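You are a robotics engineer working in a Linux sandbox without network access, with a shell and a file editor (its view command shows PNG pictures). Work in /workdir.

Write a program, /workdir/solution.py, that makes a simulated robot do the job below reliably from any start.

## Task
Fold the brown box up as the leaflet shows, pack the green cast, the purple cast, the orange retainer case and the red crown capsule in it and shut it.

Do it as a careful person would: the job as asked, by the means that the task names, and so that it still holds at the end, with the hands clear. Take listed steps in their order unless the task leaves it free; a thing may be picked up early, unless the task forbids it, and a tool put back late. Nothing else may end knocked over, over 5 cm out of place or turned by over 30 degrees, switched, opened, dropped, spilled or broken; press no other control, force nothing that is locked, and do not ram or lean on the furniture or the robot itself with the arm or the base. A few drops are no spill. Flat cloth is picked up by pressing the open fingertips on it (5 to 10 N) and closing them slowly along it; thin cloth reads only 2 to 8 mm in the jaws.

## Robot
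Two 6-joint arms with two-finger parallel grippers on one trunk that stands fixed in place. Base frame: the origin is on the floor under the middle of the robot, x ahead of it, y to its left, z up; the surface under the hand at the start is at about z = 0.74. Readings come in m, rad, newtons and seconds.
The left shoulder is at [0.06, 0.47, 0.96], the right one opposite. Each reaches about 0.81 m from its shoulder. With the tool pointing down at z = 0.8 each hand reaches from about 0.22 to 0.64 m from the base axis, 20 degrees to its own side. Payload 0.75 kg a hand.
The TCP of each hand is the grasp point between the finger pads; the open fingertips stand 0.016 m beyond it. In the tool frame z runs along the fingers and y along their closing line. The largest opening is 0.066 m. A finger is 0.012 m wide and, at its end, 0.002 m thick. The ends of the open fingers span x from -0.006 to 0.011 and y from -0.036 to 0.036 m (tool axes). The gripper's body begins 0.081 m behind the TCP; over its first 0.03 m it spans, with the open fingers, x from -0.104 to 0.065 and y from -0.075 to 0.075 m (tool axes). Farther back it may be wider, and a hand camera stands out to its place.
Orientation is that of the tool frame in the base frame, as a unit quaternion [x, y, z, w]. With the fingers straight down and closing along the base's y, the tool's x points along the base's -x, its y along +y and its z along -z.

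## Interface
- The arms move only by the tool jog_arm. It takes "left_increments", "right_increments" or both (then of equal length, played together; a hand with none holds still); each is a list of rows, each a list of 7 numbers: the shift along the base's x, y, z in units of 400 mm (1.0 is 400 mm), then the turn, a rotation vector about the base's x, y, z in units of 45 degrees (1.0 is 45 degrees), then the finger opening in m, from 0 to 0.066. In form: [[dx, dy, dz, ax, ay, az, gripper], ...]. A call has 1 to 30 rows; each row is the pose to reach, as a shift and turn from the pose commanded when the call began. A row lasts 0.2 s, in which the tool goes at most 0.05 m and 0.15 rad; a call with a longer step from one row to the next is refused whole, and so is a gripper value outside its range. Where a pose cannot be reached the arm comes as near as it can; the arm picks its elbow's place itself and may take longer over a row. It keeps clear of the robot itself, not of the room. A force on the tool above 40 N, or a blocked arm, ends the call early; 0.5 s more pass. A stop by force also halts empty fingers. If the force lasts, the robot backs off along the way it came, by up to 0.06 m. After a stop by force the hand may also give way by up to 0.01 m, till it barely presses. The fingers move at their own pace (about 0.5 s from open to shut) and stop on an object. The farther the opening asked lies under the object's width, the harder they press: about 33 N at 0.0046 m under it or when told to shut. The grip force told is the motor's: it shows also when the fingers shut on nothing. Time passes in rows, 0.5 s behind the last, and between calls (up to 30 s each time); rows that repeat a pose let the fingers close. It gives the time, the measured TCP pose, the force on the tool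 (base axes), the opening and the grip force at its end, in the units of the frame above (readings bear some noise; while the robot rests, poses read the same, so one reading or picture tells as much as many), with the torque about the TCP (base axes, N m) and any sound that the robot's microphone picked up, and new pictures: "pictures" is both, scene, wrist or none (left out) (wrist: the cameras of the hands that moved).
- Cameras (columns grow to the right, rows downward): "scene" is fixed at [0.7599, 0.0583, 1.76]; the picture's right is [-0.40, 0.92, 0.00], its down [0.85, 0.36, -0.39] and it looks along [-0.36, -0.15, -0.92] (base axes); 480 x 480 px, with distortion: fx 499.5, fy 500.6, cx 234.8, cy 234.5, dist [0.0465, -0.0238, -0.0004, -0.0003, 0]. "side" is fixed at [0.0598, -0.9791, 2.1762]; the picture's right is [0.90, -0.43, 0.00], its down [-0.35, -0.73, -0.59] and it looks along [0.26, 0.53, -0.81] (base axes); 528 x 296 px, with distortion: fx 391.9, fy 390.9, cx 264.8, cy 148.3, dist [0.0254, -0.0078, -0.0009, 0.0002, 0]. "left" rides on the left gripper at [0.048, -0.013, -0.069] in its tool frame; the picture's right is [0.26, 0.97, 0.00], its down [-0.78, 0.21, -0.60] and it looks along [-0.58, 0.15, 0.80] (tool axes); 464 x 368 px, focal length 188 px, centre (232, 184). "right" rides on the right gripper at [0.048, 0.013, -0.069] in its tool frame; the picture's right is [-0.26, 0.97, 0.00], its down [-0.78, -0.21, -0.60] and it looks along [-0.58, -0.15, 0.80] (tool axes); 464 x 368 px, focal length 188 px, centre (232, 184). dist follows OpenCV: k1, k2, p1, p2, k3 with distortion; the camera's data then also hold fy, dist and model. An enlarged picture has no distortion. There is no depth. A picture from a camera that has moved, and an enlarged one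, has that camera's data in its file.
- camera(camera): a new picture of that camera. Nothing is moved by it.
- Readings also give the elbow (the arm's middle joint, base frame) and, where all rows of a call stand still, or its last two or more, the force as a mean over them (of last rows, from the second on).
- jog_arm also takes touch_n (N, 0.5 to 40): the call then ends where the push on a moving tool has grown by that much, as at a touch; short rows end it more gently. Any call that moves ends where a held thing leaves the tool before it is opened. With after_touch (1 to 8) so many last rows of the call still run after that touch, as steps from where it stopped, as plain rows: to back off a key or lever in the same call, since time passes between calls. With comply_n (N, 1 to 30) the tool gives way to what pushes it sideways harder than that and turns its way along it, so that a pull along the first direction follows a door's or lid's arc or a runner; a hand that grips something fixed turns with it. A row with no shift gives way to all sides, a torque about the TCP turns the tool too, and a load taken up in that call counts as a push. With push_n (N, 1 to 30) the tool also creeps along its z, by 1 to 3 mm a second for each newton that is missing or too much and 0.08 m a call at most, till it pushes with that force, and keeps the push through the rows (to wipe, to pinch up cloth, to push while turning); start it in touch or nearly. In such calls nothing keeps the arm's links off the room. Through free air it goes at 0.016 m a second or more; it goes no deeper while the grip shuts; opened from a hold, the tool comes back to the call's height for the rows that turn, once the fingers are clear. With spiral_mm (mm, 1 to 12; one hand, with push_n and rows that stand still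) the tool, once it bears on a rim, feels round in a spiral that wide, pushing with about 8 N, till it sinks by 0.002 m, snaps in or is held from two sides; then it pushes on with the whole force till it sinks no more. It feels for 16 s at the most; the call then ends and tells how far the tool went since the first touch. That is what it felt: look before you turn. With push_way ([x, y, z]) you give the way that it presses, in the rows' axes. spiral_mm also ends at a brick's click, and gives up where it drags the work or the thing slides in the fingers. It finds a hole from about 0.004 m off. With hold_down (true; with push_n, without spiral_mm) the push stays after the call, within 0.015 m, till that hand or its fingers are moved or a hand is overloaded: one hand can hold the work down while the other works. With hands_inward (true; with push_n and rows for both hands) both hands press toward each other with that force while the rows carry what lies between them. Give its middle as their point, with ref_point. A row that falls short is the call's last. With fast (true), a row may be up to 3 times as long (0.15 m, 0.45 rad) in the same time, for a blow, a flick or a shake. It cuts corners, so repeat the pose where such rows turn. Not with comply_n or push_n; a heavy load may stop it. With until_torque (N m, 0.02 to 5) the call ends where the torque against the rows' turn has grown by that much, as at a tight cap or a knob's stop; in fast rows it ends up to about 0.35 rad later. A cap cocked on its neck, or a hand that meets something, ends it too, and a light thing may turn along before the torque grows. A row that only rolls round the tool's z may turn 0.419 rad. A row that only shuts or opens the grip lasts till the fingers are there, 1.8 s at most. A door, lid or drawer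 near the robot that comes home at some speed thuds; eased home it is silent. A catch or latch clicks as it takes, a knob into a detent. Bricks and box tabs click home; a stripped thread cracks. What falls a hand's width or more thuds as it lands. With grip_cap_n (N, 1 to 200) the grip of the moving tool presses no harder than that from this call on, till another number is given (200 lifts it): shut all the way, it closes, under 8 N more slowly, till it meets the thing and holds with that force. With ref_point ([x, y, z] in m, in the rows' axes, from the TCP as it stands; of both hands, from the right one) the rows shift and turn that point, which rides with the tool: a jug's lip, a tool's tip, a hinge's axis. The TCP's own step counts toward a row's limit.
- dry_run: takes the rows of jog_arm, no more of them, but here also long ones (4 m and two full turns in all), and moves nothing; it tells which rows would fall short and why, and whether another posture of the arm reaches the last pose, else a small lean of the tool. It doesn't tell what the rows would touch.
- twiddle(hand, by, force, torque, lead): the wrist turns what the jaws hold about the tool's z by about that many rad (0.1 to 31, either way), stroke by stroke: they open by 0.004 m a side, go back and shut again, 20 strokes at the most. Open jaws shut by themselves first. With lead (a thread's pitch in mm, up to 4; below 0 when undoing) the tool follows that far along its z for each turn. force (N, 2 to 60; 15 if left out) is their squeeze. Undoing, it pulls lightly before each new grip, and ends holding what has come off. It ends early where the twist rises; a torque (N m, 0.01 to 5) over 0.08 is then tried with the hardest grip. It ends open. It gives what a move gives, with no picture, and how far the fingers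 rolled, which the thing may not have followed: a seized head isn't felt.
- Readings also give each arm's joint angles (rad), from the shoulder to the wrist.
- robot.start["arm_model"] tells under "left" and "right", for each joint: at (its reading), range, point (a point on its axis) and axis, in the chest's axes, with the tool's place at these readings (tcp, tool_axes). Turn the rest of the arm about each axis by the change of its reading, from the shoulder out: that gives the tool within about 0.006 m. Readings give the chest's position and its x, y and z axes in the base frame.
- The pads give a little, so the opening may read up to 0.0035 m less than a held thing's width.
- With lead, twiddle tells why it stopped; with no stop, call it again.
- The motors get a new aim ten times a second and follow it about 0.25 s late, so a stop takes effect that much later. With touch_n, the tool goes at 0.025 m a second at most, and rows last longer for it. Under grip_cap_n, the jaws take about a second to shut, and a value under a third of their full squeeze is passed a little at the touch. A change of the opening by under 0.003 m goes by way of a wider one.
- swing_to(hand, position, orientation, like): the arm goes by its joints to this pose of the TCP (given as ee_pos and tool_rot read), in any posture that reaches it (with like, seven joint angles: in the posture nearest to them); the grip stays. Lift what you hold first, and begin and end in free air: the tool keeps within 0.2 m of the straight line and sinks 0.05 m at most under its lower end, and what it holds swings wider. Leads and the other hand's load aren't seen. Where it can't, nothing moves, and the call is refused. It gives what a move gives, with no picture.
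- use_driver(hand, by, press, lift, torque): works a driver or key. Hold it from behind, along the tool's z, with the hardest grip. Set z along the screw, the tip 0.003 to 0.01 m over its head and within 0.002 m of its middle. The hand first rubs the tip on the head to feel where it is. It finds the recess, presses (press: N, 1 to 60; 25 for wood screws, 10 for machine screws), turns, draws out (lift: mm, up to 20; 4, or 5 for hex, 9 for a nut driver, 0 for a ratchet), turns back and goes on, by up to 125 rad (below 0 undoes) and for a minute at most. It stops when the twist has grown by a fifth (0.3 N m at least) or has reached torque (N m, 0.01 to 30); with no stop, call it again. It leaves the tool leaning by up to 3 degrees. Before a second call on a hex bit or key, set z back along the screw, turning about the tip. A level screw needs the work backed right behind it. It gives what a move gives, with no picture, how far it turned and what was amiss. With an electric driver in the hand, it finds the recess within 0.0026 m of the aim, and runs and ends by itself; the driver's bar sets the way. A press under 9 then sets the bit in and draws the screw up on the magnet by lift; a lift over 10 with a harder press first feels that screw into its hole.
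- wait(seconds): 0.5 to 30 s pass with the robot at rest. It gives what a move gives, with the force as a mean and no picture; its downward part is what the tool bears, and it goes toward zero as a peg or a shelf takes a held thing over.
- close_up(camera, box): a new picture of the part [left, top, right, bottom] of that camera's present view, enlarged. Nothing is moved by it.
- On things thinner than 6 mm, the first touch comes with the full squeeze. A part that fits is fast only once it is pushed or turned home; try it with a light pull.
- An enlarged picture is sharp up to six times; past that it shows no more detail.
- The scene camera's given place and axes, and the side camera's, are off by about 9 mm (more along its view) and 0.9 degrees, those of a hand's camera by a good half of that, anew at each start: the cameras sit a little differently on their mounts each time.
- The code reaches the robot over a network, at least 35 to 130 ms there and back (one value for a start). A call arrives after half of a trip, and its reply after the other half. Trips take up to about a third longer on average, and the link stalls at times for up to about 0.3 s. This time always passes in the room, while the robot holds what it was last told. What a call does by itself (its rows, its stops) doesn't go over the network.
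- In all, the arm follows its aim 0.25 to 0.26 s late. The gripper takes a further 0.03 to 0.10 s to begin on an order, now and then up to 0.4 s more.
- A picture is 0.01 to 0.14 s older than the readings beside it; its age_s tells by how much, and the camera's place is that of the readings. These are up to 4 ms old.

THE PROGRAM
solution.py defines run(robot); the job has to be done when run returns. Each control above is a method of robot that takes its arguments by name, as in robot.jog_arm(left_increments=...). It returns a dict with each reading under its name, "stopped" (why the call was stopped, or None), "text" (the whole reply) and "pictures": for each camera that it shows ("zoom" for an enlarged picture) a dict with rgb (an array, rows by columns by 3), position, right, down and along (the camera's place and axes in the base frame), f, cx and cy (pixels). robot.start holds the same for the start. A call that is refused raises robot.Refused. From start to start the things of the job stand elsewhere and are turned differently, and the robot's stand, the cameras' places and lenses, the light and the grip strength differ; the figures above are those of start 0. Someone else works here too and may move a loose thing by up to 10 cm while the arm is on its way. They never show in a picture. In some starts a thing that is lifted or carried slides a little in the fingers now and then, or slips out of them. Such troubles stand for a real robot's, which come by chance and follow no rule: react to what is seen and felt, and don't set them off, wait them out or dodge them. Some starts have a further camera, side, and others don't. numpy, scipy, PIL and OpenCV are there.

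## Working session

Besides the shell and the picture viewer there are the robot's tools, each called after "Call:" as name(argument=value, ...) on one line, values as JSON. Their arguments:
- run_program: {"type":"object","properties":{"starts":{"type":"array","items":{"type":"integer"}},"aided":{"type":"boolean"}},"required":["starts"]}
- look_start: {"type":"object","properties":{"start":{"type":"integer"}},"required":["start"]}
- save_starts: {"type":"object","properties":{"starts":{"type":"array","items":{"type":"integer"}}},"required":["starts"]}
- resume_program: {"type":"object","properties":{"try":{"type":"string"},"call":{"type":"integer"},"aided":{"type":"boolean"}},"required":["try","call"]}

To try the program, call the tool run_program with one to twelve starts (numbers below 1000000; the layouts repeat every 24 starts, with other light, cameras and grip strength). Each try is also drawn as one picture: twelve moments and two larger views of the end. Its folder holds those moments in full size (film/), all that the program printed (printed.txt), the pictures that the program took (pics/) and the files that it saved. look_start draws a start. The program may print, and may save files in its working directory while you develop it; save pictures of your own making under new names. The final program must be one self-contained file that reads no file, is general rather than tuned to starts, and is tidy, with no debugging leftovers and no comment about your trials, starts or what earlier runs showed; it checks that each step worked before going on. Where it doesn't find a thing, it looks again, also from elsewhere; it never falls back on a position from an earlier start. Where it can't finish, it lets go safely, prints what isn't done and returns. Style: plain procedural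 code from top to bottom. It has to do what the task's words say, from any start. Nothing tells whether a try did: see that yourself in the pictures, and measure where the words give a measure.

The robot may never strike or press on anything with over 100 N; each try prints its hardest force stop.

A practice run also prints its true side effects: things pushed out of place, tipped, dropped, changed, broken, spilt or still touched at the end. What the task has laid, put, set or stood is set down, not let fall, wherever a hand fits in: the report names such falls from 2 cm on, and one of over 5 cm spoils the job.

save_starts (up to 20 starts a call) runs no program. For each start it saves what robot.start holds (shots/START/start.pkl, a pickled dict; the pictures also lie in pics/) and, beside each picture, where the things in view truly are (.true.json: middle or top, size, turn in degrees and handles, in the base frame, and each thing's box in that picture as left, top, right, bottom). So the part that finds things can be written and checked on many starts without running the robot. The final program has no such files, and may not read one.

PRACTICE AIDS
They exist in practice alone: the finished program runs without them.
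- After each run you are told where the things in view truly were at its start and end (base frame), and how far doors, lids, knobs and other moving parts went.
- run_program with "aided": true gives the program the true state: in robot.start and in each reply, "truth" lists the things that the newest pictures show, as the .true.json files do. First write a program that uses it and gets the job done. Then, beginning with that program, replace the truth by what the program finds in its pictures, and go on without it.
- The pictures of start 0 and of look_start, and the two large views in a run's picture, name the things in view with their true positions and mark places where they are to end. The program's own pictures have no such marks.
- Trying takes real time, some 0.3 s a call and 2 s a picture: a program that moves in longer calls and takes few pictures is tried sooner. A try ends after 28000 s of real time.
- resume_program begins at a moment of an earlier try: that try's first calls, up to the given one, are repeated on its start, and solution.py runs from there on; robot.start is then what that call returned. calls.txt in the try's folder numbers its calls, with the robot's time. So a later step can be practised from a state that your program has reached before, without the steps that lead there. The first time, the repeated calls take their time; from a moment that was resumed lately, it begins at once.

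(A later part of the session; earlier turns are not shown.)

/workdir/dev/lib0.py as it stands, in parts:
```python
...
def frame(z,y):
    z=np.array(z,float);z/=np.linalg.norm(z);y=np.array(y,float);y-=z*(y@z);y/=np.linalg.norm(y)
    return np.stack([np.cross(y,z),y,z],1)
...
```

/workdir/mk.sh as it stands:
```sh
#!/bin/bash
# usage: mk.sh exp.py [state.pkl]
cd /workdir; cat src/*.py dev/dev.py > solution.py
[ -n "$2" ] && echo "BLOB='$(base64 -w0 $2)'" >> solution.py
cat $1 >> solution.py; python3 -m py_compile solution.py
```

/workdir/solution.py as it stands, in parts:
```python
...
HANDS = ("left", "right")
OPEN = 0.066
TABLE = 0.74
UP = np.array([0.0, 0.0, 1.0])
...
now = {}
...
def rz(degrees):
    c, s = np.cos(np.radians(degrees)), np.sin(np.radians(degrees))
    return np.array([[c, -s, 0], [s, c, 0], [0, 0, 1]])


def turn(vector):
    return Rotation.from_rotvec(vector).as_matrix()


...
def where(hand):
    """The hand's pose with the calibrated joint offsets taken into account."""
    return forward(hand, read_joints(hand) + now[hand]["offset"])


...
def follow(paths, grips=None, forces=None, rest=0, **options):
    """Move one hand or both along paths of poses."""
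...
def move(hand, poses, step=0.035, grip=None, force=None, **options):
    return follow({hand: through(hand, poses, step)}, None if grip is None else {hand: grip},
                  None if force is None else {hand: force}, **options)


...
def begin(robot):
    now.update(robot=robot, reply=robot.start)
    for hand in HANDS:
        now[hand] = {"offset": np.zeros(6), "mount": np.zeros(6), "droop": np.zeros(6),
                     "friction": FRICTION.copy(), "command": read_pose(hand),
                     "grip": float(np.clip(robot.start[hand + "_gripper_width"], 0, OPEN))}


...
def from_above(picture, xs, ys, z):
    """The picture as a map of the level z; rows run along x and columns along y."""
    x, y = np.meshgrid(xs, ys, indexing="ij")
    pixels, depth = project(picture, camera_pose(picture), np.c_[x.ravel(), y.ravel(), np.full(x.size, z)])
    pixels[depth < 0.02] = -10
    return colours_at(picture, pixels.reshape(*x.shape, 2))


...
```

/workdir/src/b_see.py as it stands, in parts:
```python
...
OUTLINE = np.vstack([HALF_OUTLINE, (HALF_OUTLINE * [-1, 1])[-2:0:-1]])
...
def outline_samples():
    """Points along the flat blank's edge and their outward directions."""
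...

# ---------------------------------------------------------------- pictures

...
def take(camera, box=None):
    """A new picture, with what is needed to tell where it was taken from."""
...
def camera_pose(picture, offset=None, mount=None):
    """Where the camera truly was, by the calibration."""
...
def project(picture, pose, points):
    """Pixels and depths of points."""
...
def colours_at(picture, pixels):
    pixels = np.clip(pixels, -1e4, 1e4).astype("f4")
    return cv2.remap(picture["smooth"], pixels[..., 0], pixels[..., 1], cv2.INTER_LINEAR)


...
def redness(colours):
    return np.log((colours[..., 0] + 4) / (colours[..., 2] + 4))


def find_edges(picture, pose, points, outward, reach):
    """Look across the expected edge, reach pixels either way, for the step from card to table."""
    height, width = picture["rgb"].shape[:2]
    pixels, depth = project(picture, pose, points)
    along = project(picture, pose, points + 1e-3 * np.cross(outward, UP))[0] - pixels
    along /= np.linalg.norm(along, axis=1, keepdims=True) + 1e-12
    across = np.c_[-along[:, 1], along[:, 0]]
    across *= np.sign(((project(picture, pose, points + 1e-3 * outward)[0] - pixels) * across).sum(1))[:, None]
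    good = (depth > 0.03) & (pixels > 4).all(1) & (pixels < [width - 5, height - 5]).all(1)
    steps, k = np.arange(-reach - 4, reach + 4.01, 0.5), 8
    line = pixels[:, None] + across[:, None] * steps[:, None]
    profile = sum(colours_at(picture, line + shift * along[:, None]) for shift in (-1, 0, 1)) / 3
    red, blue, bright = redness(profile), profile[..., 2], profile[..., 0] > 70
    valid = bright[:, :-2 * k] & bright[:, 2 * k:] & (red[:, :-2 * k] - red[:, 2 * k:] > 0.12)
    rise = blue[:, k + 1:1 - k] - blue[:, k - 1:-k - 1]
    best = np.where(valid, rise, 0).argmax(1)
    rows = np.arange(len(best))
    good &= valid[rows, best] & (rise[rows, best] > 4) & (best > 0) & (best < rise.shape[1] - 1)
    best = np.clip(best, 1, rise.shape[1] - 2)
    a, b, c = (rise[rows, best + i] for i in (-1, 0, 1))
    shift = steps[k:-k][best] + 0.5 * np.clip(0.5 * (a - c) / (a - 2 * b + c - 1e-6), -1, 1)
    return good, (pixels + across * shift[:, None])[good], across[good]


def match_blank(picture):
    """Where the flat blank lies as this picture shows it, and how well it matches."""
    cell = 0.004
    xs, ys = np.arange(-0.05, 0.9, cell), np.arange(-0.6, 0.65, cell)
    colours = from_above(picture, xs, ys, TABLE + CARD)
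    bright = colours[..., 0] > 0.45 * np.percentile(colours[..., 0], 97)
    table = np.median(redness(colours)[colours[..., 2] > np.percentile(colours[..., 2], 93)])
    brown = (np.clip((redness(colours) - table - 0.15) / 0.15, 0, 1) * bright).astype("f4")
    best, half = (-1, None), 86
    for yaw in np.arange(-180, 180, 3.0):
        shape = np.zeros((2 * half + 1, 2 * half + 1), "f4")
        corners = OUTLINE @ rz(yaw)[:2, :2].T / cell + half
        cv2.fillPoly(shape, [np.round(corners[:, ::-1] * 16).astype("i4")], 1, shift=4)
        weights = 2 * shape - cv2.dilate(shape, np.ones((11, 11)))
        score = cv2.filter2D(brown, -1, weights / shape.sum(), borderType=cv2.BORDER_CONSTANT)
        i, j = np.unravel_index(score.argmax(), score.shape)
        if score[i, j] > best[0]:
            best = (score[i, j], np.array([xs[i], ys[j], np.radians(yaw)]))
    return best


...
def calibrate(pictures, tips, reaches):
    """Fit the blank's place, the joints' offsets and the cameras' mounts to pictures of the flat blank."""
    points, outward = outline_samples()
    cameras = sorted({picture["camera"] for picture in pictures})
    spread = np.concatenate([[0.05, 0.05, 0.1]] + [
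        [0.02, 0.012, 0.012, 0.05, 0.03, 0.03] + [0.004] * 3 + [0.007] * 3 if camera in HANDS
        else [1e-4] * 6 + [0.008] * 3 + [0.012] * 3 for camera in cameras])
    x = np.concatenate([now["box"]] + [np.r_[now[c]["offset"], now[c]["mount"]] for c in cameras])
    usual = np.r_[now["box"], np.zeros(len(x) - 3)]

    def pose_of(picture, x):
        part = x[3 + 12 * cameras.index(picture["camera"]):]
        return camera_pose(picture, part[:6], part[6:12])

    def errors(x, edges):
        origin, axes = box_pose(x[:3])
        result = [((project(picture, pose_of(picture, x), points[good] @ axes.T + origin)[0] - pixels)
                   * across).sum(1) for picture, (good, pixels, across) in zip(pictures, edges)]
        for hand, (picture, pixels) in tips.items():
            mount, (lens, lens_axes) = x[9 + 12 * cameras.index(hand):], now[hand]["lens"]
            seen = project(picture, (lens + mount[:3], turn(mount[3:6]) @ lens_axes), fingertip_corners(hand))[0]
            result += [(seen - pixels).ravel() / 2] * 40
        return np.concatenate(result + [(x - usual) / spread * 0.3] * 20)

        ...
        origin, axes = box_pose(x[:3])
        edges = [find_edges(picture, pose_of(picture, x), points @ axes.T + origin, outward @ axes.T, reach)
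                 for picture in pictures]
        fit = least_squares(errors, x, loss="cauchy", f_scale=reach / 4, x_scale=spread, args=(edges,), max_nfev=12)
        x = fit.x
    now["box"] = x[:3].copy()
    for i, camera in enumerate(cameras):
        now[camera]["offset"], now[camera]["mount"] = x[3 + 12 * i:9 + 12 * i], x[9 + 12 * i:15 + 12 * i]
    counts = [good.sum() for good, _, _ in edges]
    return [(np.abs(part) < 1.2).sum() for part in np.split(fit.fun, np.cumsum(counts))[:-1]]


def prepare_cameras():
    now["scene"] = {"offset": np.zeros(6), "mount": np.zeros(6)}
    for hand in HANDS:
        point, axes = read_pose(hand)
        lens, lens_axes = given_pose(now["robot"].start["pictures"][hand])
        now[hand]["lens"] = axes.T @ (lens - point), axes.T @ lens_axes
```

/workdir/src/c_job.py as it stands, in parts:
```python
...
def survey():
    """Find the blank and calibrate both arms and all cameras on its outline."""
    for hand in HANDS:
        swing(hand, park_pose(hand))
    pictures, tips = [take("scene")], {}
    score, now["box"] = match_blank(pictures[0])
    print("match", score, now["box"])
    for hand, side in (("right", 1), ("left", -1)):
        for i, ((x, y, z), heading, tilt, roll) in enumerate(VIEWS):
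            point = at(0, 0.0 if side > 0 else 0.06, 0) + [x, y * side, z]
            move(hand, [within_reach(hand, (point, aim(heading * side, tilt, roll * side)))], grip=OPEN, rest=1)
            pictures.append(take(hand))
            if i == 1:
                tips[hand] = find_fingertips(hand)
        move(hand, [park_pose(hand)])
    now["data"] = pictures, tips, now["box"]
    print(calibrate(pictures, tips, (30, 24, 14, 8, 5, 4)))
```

Call:
resume_program(try="009_start1", call=35, aided=true)

```text
start 1: the program ran to its end; ended at 107 s after 34 calls; force stops 0; side effects: none; picture: runs/018_start1/film.png
truly, at the start (base frame, m): brown box middle [0.355, 0.014, 0.741], turned -31.0 degrees; green cast middle [0.367, -0.23, 0.758], turned -87.0 degrees; brown box inside top [0.356, 0.015, 0.743], turned -31.0 degrees; purple cast middle [0.473, -0.309, 0.758], turned -87.0 degrees; orange retainer case middle [0.47, -0.223, 0.757], turned -87.0 degrees; red crown capsule middle [0.373, -0.319, 0.755], turned -87.0 degrees; teal t-shirt middle [0.386, -0.55, 0.785], its own corners (two of the hem, then the upper outer ends) [[0.43, -0.414, 0.746], [0.404, -0.55, 0.745], [0.309, -0.464, 0.747], [0.465, -0.48, 0.745]], the middle of its top edge [0.377, -0.69, 0.753], 13% lying open; dispatch tray middle [0.42, -0.269, 0.746], turned -87.0 degrees; brown box left side middle [0.257, 0.073, 0.741], turned to 0.0 degrees (shut 90.0, open 0.0); grey laundry basket middle [0.515, -0.55, 0.765], turned -90.0 degrees; brown box left front ear middle [0.202, -0.019, 0.741], turned to -0.0 degrees (shut 90.0, open 0.0); brown box front wall middle [0.301, -0.076, 0.741], turned to -0.0 degrees (shut 90.0, open 0.0); brown box left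 back ear middle [0.311, 0.161, 0.741], turned to 0.0 degrees (shut 90.0, open 0.0); brown box wall top middle [0.288, -0.098, 0.741], turned to -0.0 degrees (shut 90.0, open 0.0); brown box back wall middle [0.409, 0.103, 0.741], turned to -0.0 degrees (shut 90.0, open 0.0); brown box right front ear middle [0.397, -0.137, 0.741], turned to -0.0 degrees (shut 90.0, open 0.0)
truly, at the end (base frame, m): brown box middle [0.35, 0.007, 0.742], turned -32.0 degrees; green cast middle [0.367, -0.23, 0.758], turned -87.0 degrees; brown box inside top [0.351, 0.009, 0.743], turned -32.0 degrees; purple cast middle [0.473, -0.309, 0.758], turned -87.0 degrees; orange retainer case middle [0.47, -0.223, 0.757], turned -87.0 degrees; red crown capsule middle [0.373, -0.319, 0.755], turned -87.0 degrees; brown box right side middle [0.447, -0.053, 0.744], turned to 5.3 degrees (shut 90.0, open 0.0); brown box right back ear middle [0.501, 0.036, 0.744], turned to 1.3 degrees (shut 90.0, open 0.0); brown box back wall middle [0.405, 0.096, 0.742], turned to -0.0 degrees (shut 90.0, open 0.0); brown box left back ear middle [0.307, 0.155, 0.742], turned to 0.2 degrees (shut 90.0, open 0.0); brown box right front ear middle [0.391, -0.144, 0.744], turned to 0.1 degrees (shut 90.0, open 0.0); brown box left side middle [0.253, 0.067, 0.742], turned to 0.5 degrees (shut 90.0, open 0.0); brown box right lid wing middle [0.547, 0.128, 0.742], turned to 1.4 degrees (shut 90.0, open 0.0); brown box left lid wing middle [0.369, 0.237, 0.741], turned to -0.0 degrees (shut 90.0, open 0.0); brown box front wall middle [0.295, -0.082, 0.742], turned to 0.1 degrees (shut 90.0, open 0.0); brown box lid middle [0.457, 0.18, 0.742], turned to 0.0 degrees (shut 90.0, open 0.0)
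truly, parts that move: brown box left side turns from 90 (shut) to 0 (open) degrees: 0 at the start, -0.1 to 5.8 on the way, 0.5 at the end; brown box left front ear turns from 90 (shut) to 0 (open) degrees: -0 at the start, -0 to -0 on the way, -0 at the end; brown box front wall turns from 90 (shut) to 0 (open) degrees: -0 at the start, -0 to 1.6 on the way, 0.1 at the end; brown box left back ear turns from 90 (shut) to 0 (open) degrees: 0 at the start, -0.1 to 0.2 on the way, 0.2 at the end; brown box wall top turns from 90 (shut) to 0 (open) degrees: -0 at the start, -0 to -0 on the way, -0 at the end; brown box back wall turns from 90 (shut) to 0 (open) degrees: -0 at the start, -0 to 6.8 on the way, -0 at the end; brown box right front ear turns from 90 (shut) to 0 (open) degrees: -0 at the start, -0 to 0.1 on the way, 0.1 at the end; brown box left lid wing turns from 90 (shut) to 0 (open) degrees: 0 at the start, 0 to 0 on the way, -0 at the end
hold [112.4  40.7   6.8] [0.5, -1.1, 24.9]
  f [-145.2   75.2    1.9] a -0 r 236.7 [-10.5, 12.6, 16.3] -0.0 [0.433, -0.034, 0.741] 0 -0.0
  f [-135.1   73.5    1.9] a -0 r 226.6 [-18.2, 20.8, 18.0] -0.0 [0.433, -0.034, 0.741] 0 -0.1
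  f [-134.5   72.6   12.5] a 3 r 226.2 [-10.4, 12.0, -8.1] 2.7 [0.433, -0.035, 0.741] 3 -0.1
  f [-133.3   72.1   24.6] a 6 r 225.9 [-7.3, 6.9, -5.2] 5.6 [0.434, -0.035, 0.741] 6 0.6
  f [-131.4   71.8   39.7] a 9 r 226.0 [-10.6, 8.5, -5.7] 9.1 [0.434, -0.035, 0.741] 9 2.5
  f [-127.1   71.7   59.4] a 15 r 225.8 [-10.4, 9.9, -5.1] 13.7 [0.434, -0.035, 0.741] 14 4.9
  f [-120.9   71.6   79.3] a 20 r 225.9 [-11.2, 9.1, -3.4] 18.7 [0.434, -0.035, 0.741] 19 5.8
  f [-113.5   71.7   97.7] a 25 r 226.0 [-9.6, 8.6, -2.3] 23.8 [0.434, -0.035, 0.741] 24 5.8
  f [-98.1  73.6 114.8] a 31 r 220.4 [-1.2, 1.5, -6.4] 1.7 [0.434, -0.035, 0.741] 2 0.5
  f [-156.8   73.7  157.8] a 32 r 292.8 [5.7, -8.3, -1.4] 1.7 [0.434, -0.035, 0.741] 2 0.5
  f [-156.8   73.7  157.8] a 32 r 292.8 [5.7, -8.3, -1.4] 1.7 [0.434, -0.035, 0.741] 2 0.5
  f [-158.7   74.3  157.6] a 32 r 294.4 [3.0, -5.3, -1.3] 5.3 [0.428, -0.041, 0.742] 0 0.5
  f [-158.7   74.3  157.6] a 32 r 294.4 [3.0, -5.3, -1.3] 5.3 [0.428, -0.041, 0.742] 0 0.5
```

```bash
cd /workdir
cp src/b_see.py dev/b_see_old.py && cat > src/b_box.py <<'E'

# ---------------------------------------------------------------- the box
# Box axes: x across the base, y from the front wall to the lid, z up from the table.
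# The near side is at -x and the far side at +x. Angles are 0 when flat and 90 when shut.

CARD = 0.003
PANELS = {}
SIDES = {-1: "near", 1: "far"}


def add_panel(name, parent, pivot, axis, corners):
    """A convex piece of card; pivot and corners are millimetres on the flat blank."""
    corners = cv2.convexHull(np.array(corners, "f4"))[:, 0].astype(float) / 1000
    points, tangents, normals, limits = [], [], [-UP, UP], [0, CARD]
    for a, b in zip(corners, np.roll(corners, -1, 0)):
        length = np.linalg.norm(b - a)
        along = (b - a) / length
        normals.append([along[1], -along[0], 0])
        limits.append(along[1] * a[0] - along[0] * a[1])
        for s in np.arange(0.003, length - 0.002, 0.004) if length > 0.009 else []:
            points += [[*(a + along * s), 0], [*(a + along * s), CARD]]
            tangents += [[*along, 0]] * 2
    PANELS[name] = {"parent": parent, "pivot": np.r_[np.array(pivot) / 1000, CARD / 2], "axis": np.r_[axis, 0],
                    "corners": corners, "points": np.reshape(points, (-1, 3)),
                    "tangents": np.reshape(tangents, (-1, 3)), "normals": np.array(normals), "limits": np.array(limits)}


def both(corners):
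    return corners + [(-x, y) for x, y in corners]


add_panel("base", None, (0, 0), (1, 0), both([(91.5, 81.6), (91.5, -81.6)]))
add_panel("front wall", "base", (0, -81.6), (-1, 0), both([(93, -81.6), (93, -126.5)]))
add_panel("wall top", "front wall", (0, -126.5), (-1, 0), both([(89.2, -126.5), (89.2, -133.3)]))
add_panel("inner wall", "wall top", (0, -133.3), (-1, 0), both([(89.2, -133.3), (86, -177)]))
add_panel("back wall", "base", (0, 81.6), (1, 0), both([(92, 81.6), (92, 126.5)]))
add_panel("lid", "back wall", (0, 126.5), (1, 0), both([(87.8, 126.5), (87.8, 281)]))
add_panel("flap", "lid", (0, 280.3), (1, 0), both([(82.8, 280.3), (70.9, 318.2)]))
for sign, word in SIDES.items():
    for title, holder, hinge, way, shape in (
            ("side", "base", (91.5, 0), (0, -sign), [(91.5, 79.4), (136.7, 79.4), (136.7, -79.4), (91.5, -79.4)]),
            ("front ear", word + " side", (0, -78.2), (-1, 0),
             [(94.7, -78.2), (135, -78.2), (135, -117.5), (124.9, -137.4), (94.7, -137.4)]),
            ("back ear", word + " side", (0, 78.2), (1, 0),
             [(94.8, 78.2), (135, 78.2), (135, 111.2), (124.9, 131), (94.8, 131)]),
            ("wing", "lid", (86.7, 0), (0, -sign),
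             [(86.7, 133), (94.8, 135.4), (102.1, 139.7), (110, 148.3), (117, 159.4), (124.4, 173.8),
              (124.4, 260), (86.7, 275)]),
            ("tab", "inner wall", (0, -177), (-1, 0), [(32.8, -177), (34.6, -180), (66.3, -180), (67.9, -177)])):
        add_panel(word + " " + title, holder, (sign * hinge[0], hinge[1]), way, [(sign * x, y) for x, y in shape])


def box_pose(place=None):
    x, y, yaw = now["box"] if place is None else place
    return np.array([x, y, TABLE]), rz(np.degrees(yaw))


def at(x, y, z):
    """A point given in box axes, in the base frame."""
    origin, axes = box_pose()
    return origin + axes @ np.array([x, y, z])


def panel_poses(place=None, angles=None):
    """For each panel, the pose that carries its points on the flat blank to where they are."""
    angles = {**now["angles"], **(angles or {})}
    poses = {None: box_pose(place)}
    for name, panel in PANELS.items():
        origin, axes = poses[panel["parent"]]
        bent = axes @ turn(np.radians(angles.get(name, 0)) * panel["axis"])
        poses[name] = origin + (axes - bent) @ panel["pivot"], bent
    del poses[None]
    return poses


def cast_rays(poses, eye, targets):
    """How far along its way to each target a ray meets the box (1 is at the target), and on which face."""
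    nearest, faces = np.full(len(targets), np.inf), np.full(len(targets), -1)
    for i, (name, (origin, axes)) in enumerate(poses.items()):
        normals = PANELS[name]["normals"] @ axes.T
        speed = (targets - eye) @ normals.T
        share = (PANELS[name]["limits"] - normals @ (eye - origin)) / np.where(speed == 0, 1e-12, speed)
        entries = np.where(speed < 0, share, 0)
        enter, leave = entries.max(1), np.where(speed >= 0, share, np.inf).min(1)
        hit = (enter < leave) & (enter < nearest)
        nearest[hit], faces[hit] = enter[hit], 16 * i + entries.argmax(1)[hit]
    return nearest, faces


def edge_points(poses, key="points"):
    """Samples along all edges of all panels, or the edges' directions there."""
    return np.vstack([PANELS[name][key] @ axes.T + origin * (key == "points") for name, (origin, axes) in poses.items()])

E
python3 - <<'E'
s=open('/workdir/src/b_see.py').read()
a=s.index('# ---------------------------------------------------------------- pictures')
s='\n'+s[a:]
a=s.index('def find_edges');b=s.index('def match_blank')
s=s[:a]+'''def outline(picture, pose, poses):
    """The edge samples that stand against the background in a picture: numbers, pixels, outward ways."""
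    points, tangents = edge_points(poses), edge_points(poses, "tangents")
    height, width = picture["rgb"].shape[:2]
    pixels, depth = project(picture, pose, points)
    numbers = np.nonzero((depth > 0.03) & (pixels > 4).all(1) & (pixels < [width - 5, height - 5]).all(1))[0]
    points, tangents, pixels = points[numbers], tangents[numbers], pixels[numbers]
    aside = np.cross(points - pose[0], tangents)
    aside *= (depth[numbers] / picture["f"] / (np.linalg.norm(aside, axis=1) + 1e-9))[:, None]
    free = [cast_rays(poses, pose[0], points + shift * aside)[1] < 0 for shift in (0.02, -0.02, 5, -5)]
    good = (free[0] & free[2] & ~free[1]) | (free[1] & free[3] & ~free[0])
    along = project(picture, pose, points + 1e-3 * tangents)[0] - pixels
    across = np.c_[-along[:, 1], along[:, 0]] / (np.linalg.norm(along, axis=1, keepdims=True) + 1e-12)
    across *= np.sign(((project(picture, pose, points + aside)[0] - pixels) * across).sum(1) * (free[0] - 0.5))[:, None]
    return numbers[good], pixels[good], across[good]


def find_edges(picture, pose, poses, reach):
    """Look across the expected outline, reach pixels either way, for the step from card to table."""
    numbers, pixels, across = outline(picture, pose, poses)
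    if not len(numbers):
        return numbers, pixels, across
    steps, k = np.arange(-reach - 4, reach + 4.01, 0.5), 8
    line, along = pixels[:, None] + across[:, None] * steps[:, None], across[:, None, ::-1] * [1, -1]
    profile = sum(colours_at(picture, line + shift * along) for shift in (-1, 0, 1)) / 3
    red, blue, bright = redness(profile), profile[..., 2], profile[..., 0]
    valid = (bright[:, :-2 * k] > 45) & (bright[:, 2 * k:] > 70) & (red[:, :-2 * k] - red[:, 2 * k:] > 0.12)
    rise = blue[:, k + 1:1 - k] - blue[:, k - 1:-k - 1]
    best = np.where(valid, rise, 0).argmax(1)
    rows = np.arange(len(best))
    good = valid[rows, best] & (rise[rows, best] > 4) & (best > 0) & (best < rise.shape[1] - 1)
    best = np.clip(best, 1, rise.shape[1] - 2)
    a, b, c = (rise[rows, best + i] for i in (-1, 0, 1))
    shift = steps[k:-k][best] + 0.5 * np.clip(0.5 * (a - c) / (a - 2 * b + c - 1e-6), -1, 1)
    return numbers[good], (pixels + across * shift[:, None])[good], across[good]


def edge_errors(picture, pose, points, edges):
    numbers, pixels, across = edges
    return ((project(picture, pose, points[numbers])[0] - pixels) * across).sum(1)


'''+s[b:]
s=s.replace('''        corners = OUTLINE @ rz(yaw)[:2, :2].T / cell + half
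        cv2.fillPoly(shape, [np.round(corners[:, ::-1] * 16).astype("i4")], 1, shift=4)
''','''        for panel in PANELS.values():
            corners = panel["corners"] @ rz(yaw)[:2, :2].T / cell + half
            cv2.fillPoly(shape, [np.round(corners[:, ::-1] * 16).astype("i4")], 1, shift=4)
''')
s=s.replace('''    points, outward = outline_samples()
''','')
s=s.replace('''        origin, axes = box_pose(x[:3])
        result = [((project(picture, pose_of(picture, x), points[good] @ axes.T + origin)[0] - pixels)
                   * across).sum(1) for picture, (good, pixels, across) in zip(pictures, edges)]
''','''        points = edge_points(panel_poses(x[:3]))
        result = [edge_errors(picture, pose_of(picture, x), points, found) for picture, found in zip(pictures, edges)]
''')
s=s.replace('''        origin, axes = box_pose(x[:3])
        edges = [find_edges(picture, pose_of(picture, x), points @ axes.T + origin, outward @ axes.T, reach)
                 for picture in pictures]
''','''        edges = [find_edges(picture, pose_of(picture, x), panel_poses(x[:3]), reach) for picture in pictures]
''')
s=s.replace("counts = [good.sum() for good, _, _ in edges]","counts = [len(found[0]) for found in edges]")
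s=s.replace('''def prepare_cameras():
''','''def track(pictures, loose=(), reaches=(14, 8, 4, 3)):
    """Fit the box's place and the angles of the loose panels to pictures; gives the edge samples that agree."""
    cameras = [camera_pose(picture) for picture in pictures]
    x = usual = np.r_[now["box"], [now["angles"].get(name, 0) for name in loose]]
    spread = np.array([0.01, 0.01, 0.05] + [15] * len(loose))

    def errors(x, edges):
        points = edge_points(panel_poses(x[:3], dict(zip(loose, x[3:]))))
        return np.concatenate([edge_errors(picture, pose, points, found)
                               for picture, pose, found in zip(pictures, cameras, edges)] + [(x - usual) / spread])

    for reach in reaches:
        poses = panel_poses(x[:3], dict(zip(loose, x[3:])))
        edges = [find_edges(picture, pose, poses, reach) for picture, pose in zip(pictures, cameras)]
        fit = least_squares(errors, x, loss="cauchy", f_scale=reach / 3, x_scale=spread, args=(edges,), max_nfev=10)
        x = fit.x
    now["box"] = x[:3].copy()
    now["angles"].update(zip(loose, x[3:]))
    owners = np.concatenate([[name] * len(panel["points"]) for name, panel in PANELS.items()])
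    owners = owners[np.concatenate([found[0] for found in edges])][np.abs(fit.fun[:-len(x)]) < 1.5]
    return {name: int((owners == name).sum()) for name in PANELS}


def overview(radius=0.27, middle=(0, 0.07, 0)):
    """An enlarged picture of the box from the scene camera."""
    plain = now["scene"]["picture"]
    pixels, depth = project(plain, camera_pose(plain), at(*middle))
    size = plain["rgb"].shape[1::-1]
    half = int(min(radius * plain["f"] / depth[0], min(size) / 2))
    u, v = np.clip(pixels[0], half, np.array(size) - half).astype(int)
    return take("scene", [int(u - half), int(v - half), int(u + half), int(v + half)])


def prepare_cameras():
    now["angles"] = {}
''')
s=s.replace('''now["scene"] = {"offset": np.zeros(6), "mount": np.zeros(6)}''','''now["scene"] = {"offset": np.zeros(6), "mount": np.zeros(6), "picture": dict(now["robot"].start["pictures"]["scene"], camera="scene")}''')
open('/workdir/src/c_see.py','w').write(s)
import os
os.remove('/workdir/src/b_see.py');os.rename('/workdir/src/c_job.py','/workdir/src/d_job.py')
s=open('/workdir/src/d_job.py').read()
s=s.replace('''    print("match", score, now["box"])
''','''    print("match", score, now["box"])
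    pictures = [overview()]
''').replace('''    now["data"] = pictures, tips, now["box"]
''','')
open('/workdir/src/d_job.py','w').write(s)
E
cat > dev/dev.py <<'E'


import pickle, time
np.set_printoptions(suppress=True,precision=4,linewidth=170)
_send=send
def send(orders,grips,**o):
    ok=_send(orders,grips,**o);r=now['reply']
    for l in r['text'].split('\n'):
        if not l.startswith(('t:','left_','right_','chest','left joints','right joints')): print('   >>',l[:250])
    return ok
def inbox(p):
    o,a=box_pose();return a.T@(p-o)
def mm(v): return (np.array(v)*1000).round(1)
def finger(h,side=0):
    p,R=where(h);return p+R[:,1]*side*now['reply'][h+'_gripper_width']/2
NAMES={'left':'near','right':'far'}
def short(n):
    w=[NAMES.get(x,x) for x in n.split()[2:]]
    return ' '.join(w).replace('lid wing','wing').replace('lid flap','flap')
def truth(quiet=False,use=False,radius=0.27):
    plain=now['scene']['picture'];px,d=project(plain,camera_pose(plain),at(0,0.07,0));half=int(min(radius*plain['f']/d[0],240))
    u,v=np.clip(px[0],half,480-half)
    r=now['robot'].close_up(camera='scene',box=[int(u-half),int(v-half),int(u+half),int(v+half)])
    T={t['name']:t for t in r.get('truth',[])};b=T.get('brown box')
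    A={short(n):t['now'] for n,t in T.items() if 'now' in t}
    if use: now['angles'].update(A)
    if not quiet: print('      T',b and (b['centre'],b['yaw'],b['tilt']),' '.join('%s=%.0f'%(''.join(w[0] for w in n.split()) if ' ' in n else n,a) for n,a in A.items() if abs(a)>1.5))
    return A
def show(pic,name):
    im=pic['rgb'][...,::-1].copy();im=cv2.resize(im,None,fx=2,fy=2,interpolation=cv2.INTER_CUBIC);pose=camera_pose(pic);P=panel_poses();pts=edge_points(P)
    vis=cast_rays(P,pose[0],pts)[0]>0.999;px,d=project(pic,pose,pts[vis])
    for u,v in px[d>0.02]:
        if abs(u)<2000 and abs(v)<2000: cv2.circle(im,(int(2*u+1),int(2*v+1)),1,(255,0,0),-1)
    for u,v in find_edges(pic,pose,P,3)[1]: cv2.circle(im,(int(2*u+1),int(2*v+1)),1,(0,255,0),-1)
    cv2.imwrite(name+'.png',im)
def state():
    S={k:({a:b for a,b in v.items() if a!='picture'} if isinstance(v,dict) else v) for k,v in now.items() if k not in('robot','reply')}
    S['scene']['picture']={k:(v[...,:0] if k=='rgb' else v) for k,v in now['scene']['picture'].items() if k!='smooth'}
    return S
def mark(name):
    pickle.dump(state(),open(f'state_{name}.pkl','wb'));print('MARK',name,'t',now['robot'].wait(seconds=0.5)['t'])
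def restore(robot,blob):
    import base64
    now.update(pickle.loads(base64.b64decode(blob)));now.update(robot=robot,reply=robot.start)
def bx(R): return box_pose()[1]@R
def fp(P,R,side,w=OPEN): return (P-side*R[:,1]*w/2,R)
def hold(h,P,R,F=10):
    move(h,[(P+[0,0,0.07],R)],grip=0);move(h,[(P+[0,0,0.008],R)],step=0.02);move(h,[(P+[0,0,0.0],R)],step=0.004)
    follow({h:[where(h)]},forces={h:[0,0,-F]},rest=1);print('hold',mm(inbox(where(h)[0])),now['reply'][h+'_force'])
E
cat > tmp/e.py <<'E'
def run(robot):
    begin(robot);prepare_cameras();t=time.process_time();survey();print(time.process_time()-t,now['box'],np.degrees(now['box'][2]))
    for h in HANDS: print(h,np.degrees(now[h]['offset']).round(2),mm(now[h]['mount']))
    truth();p=overview();t=time.process_time();print(track([p]),now['box'],time.process_time()-t);show(p,'tr0')
    mark('survey')
E
./mk.sh tmp/e.py; python3 -c "
import solution as s
for n,p in s.PANELS.items(): print(n,len(p['points']),((p['normals']@s.np.r_[p['corners'].mean(0),0.001]-p['limits'])<0).all())"
```

```text
base 340 True
front wall 224 True
wall top 176 True
inner wall 212 True
back wall 220 True
lid 324 True
flap 188 True
near side 200 True
near front ear 88 True
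near back ear 80 True
near wing 146 True
near tab 30 True
far side 200 True
far front ear 88 True
far back ear 80 True
far wing 146 True
far tab 30 True
```

```bash
cd /workdir && cat > tmp/lay.py <<'E'
import pickle,sys,numpy as np,cv2
sys.path.insert(0,'/workdir')
import solution as s
ims=[]
for i in range(24):
    st=pickle.load(open(f'shots/{i}/start.pkl','rb'));p=dict(st['pictures']['scene'],camera='scene');p['smooth']=p['rgb'].astype('f4')
    s.now['scene']={'mount':np.zeros(6)};s.now['angles']={}
    c=0.003;xs=np.arange(0.75,0.12,-c);ys=np.arange(0.5,-0.42,-c)
    im=np.ascontiguousarray(s.from_above(p,xs,ys,0.741).astype('u1')[...,::-1])
    o,a=s.box_pose([0.385,0.035,np.radians(-18)])
    for P in s.PANELS.values():
        q=P['corners']@a[:2,:2].T+o[:2];cv2.polylines(im,[np.round(np.c_[(0.5-q[:,1])/c,(0.75-q[:,0])/c]).astype('i4')],True,(255,0,0),1)
    for x in (0.3,0.6): cv2.line(im,(0,int((0.75-x)/c)),(8,int((0.75-x)/c)),(0,0,255),2)
    cv2.putText(im,str(i),(12,14),0,0.5,(0,255,255),1);ims.append(im)
cv2.imwrite('tmp/a.png',np.vstack([np.hstack(ims[i:i+5] if i<20 else ims[i:]+[ims[0]*0]) for i in range(0,24,5)]))
E
python3 tmp/lay.py
```

```text
(no output)
```

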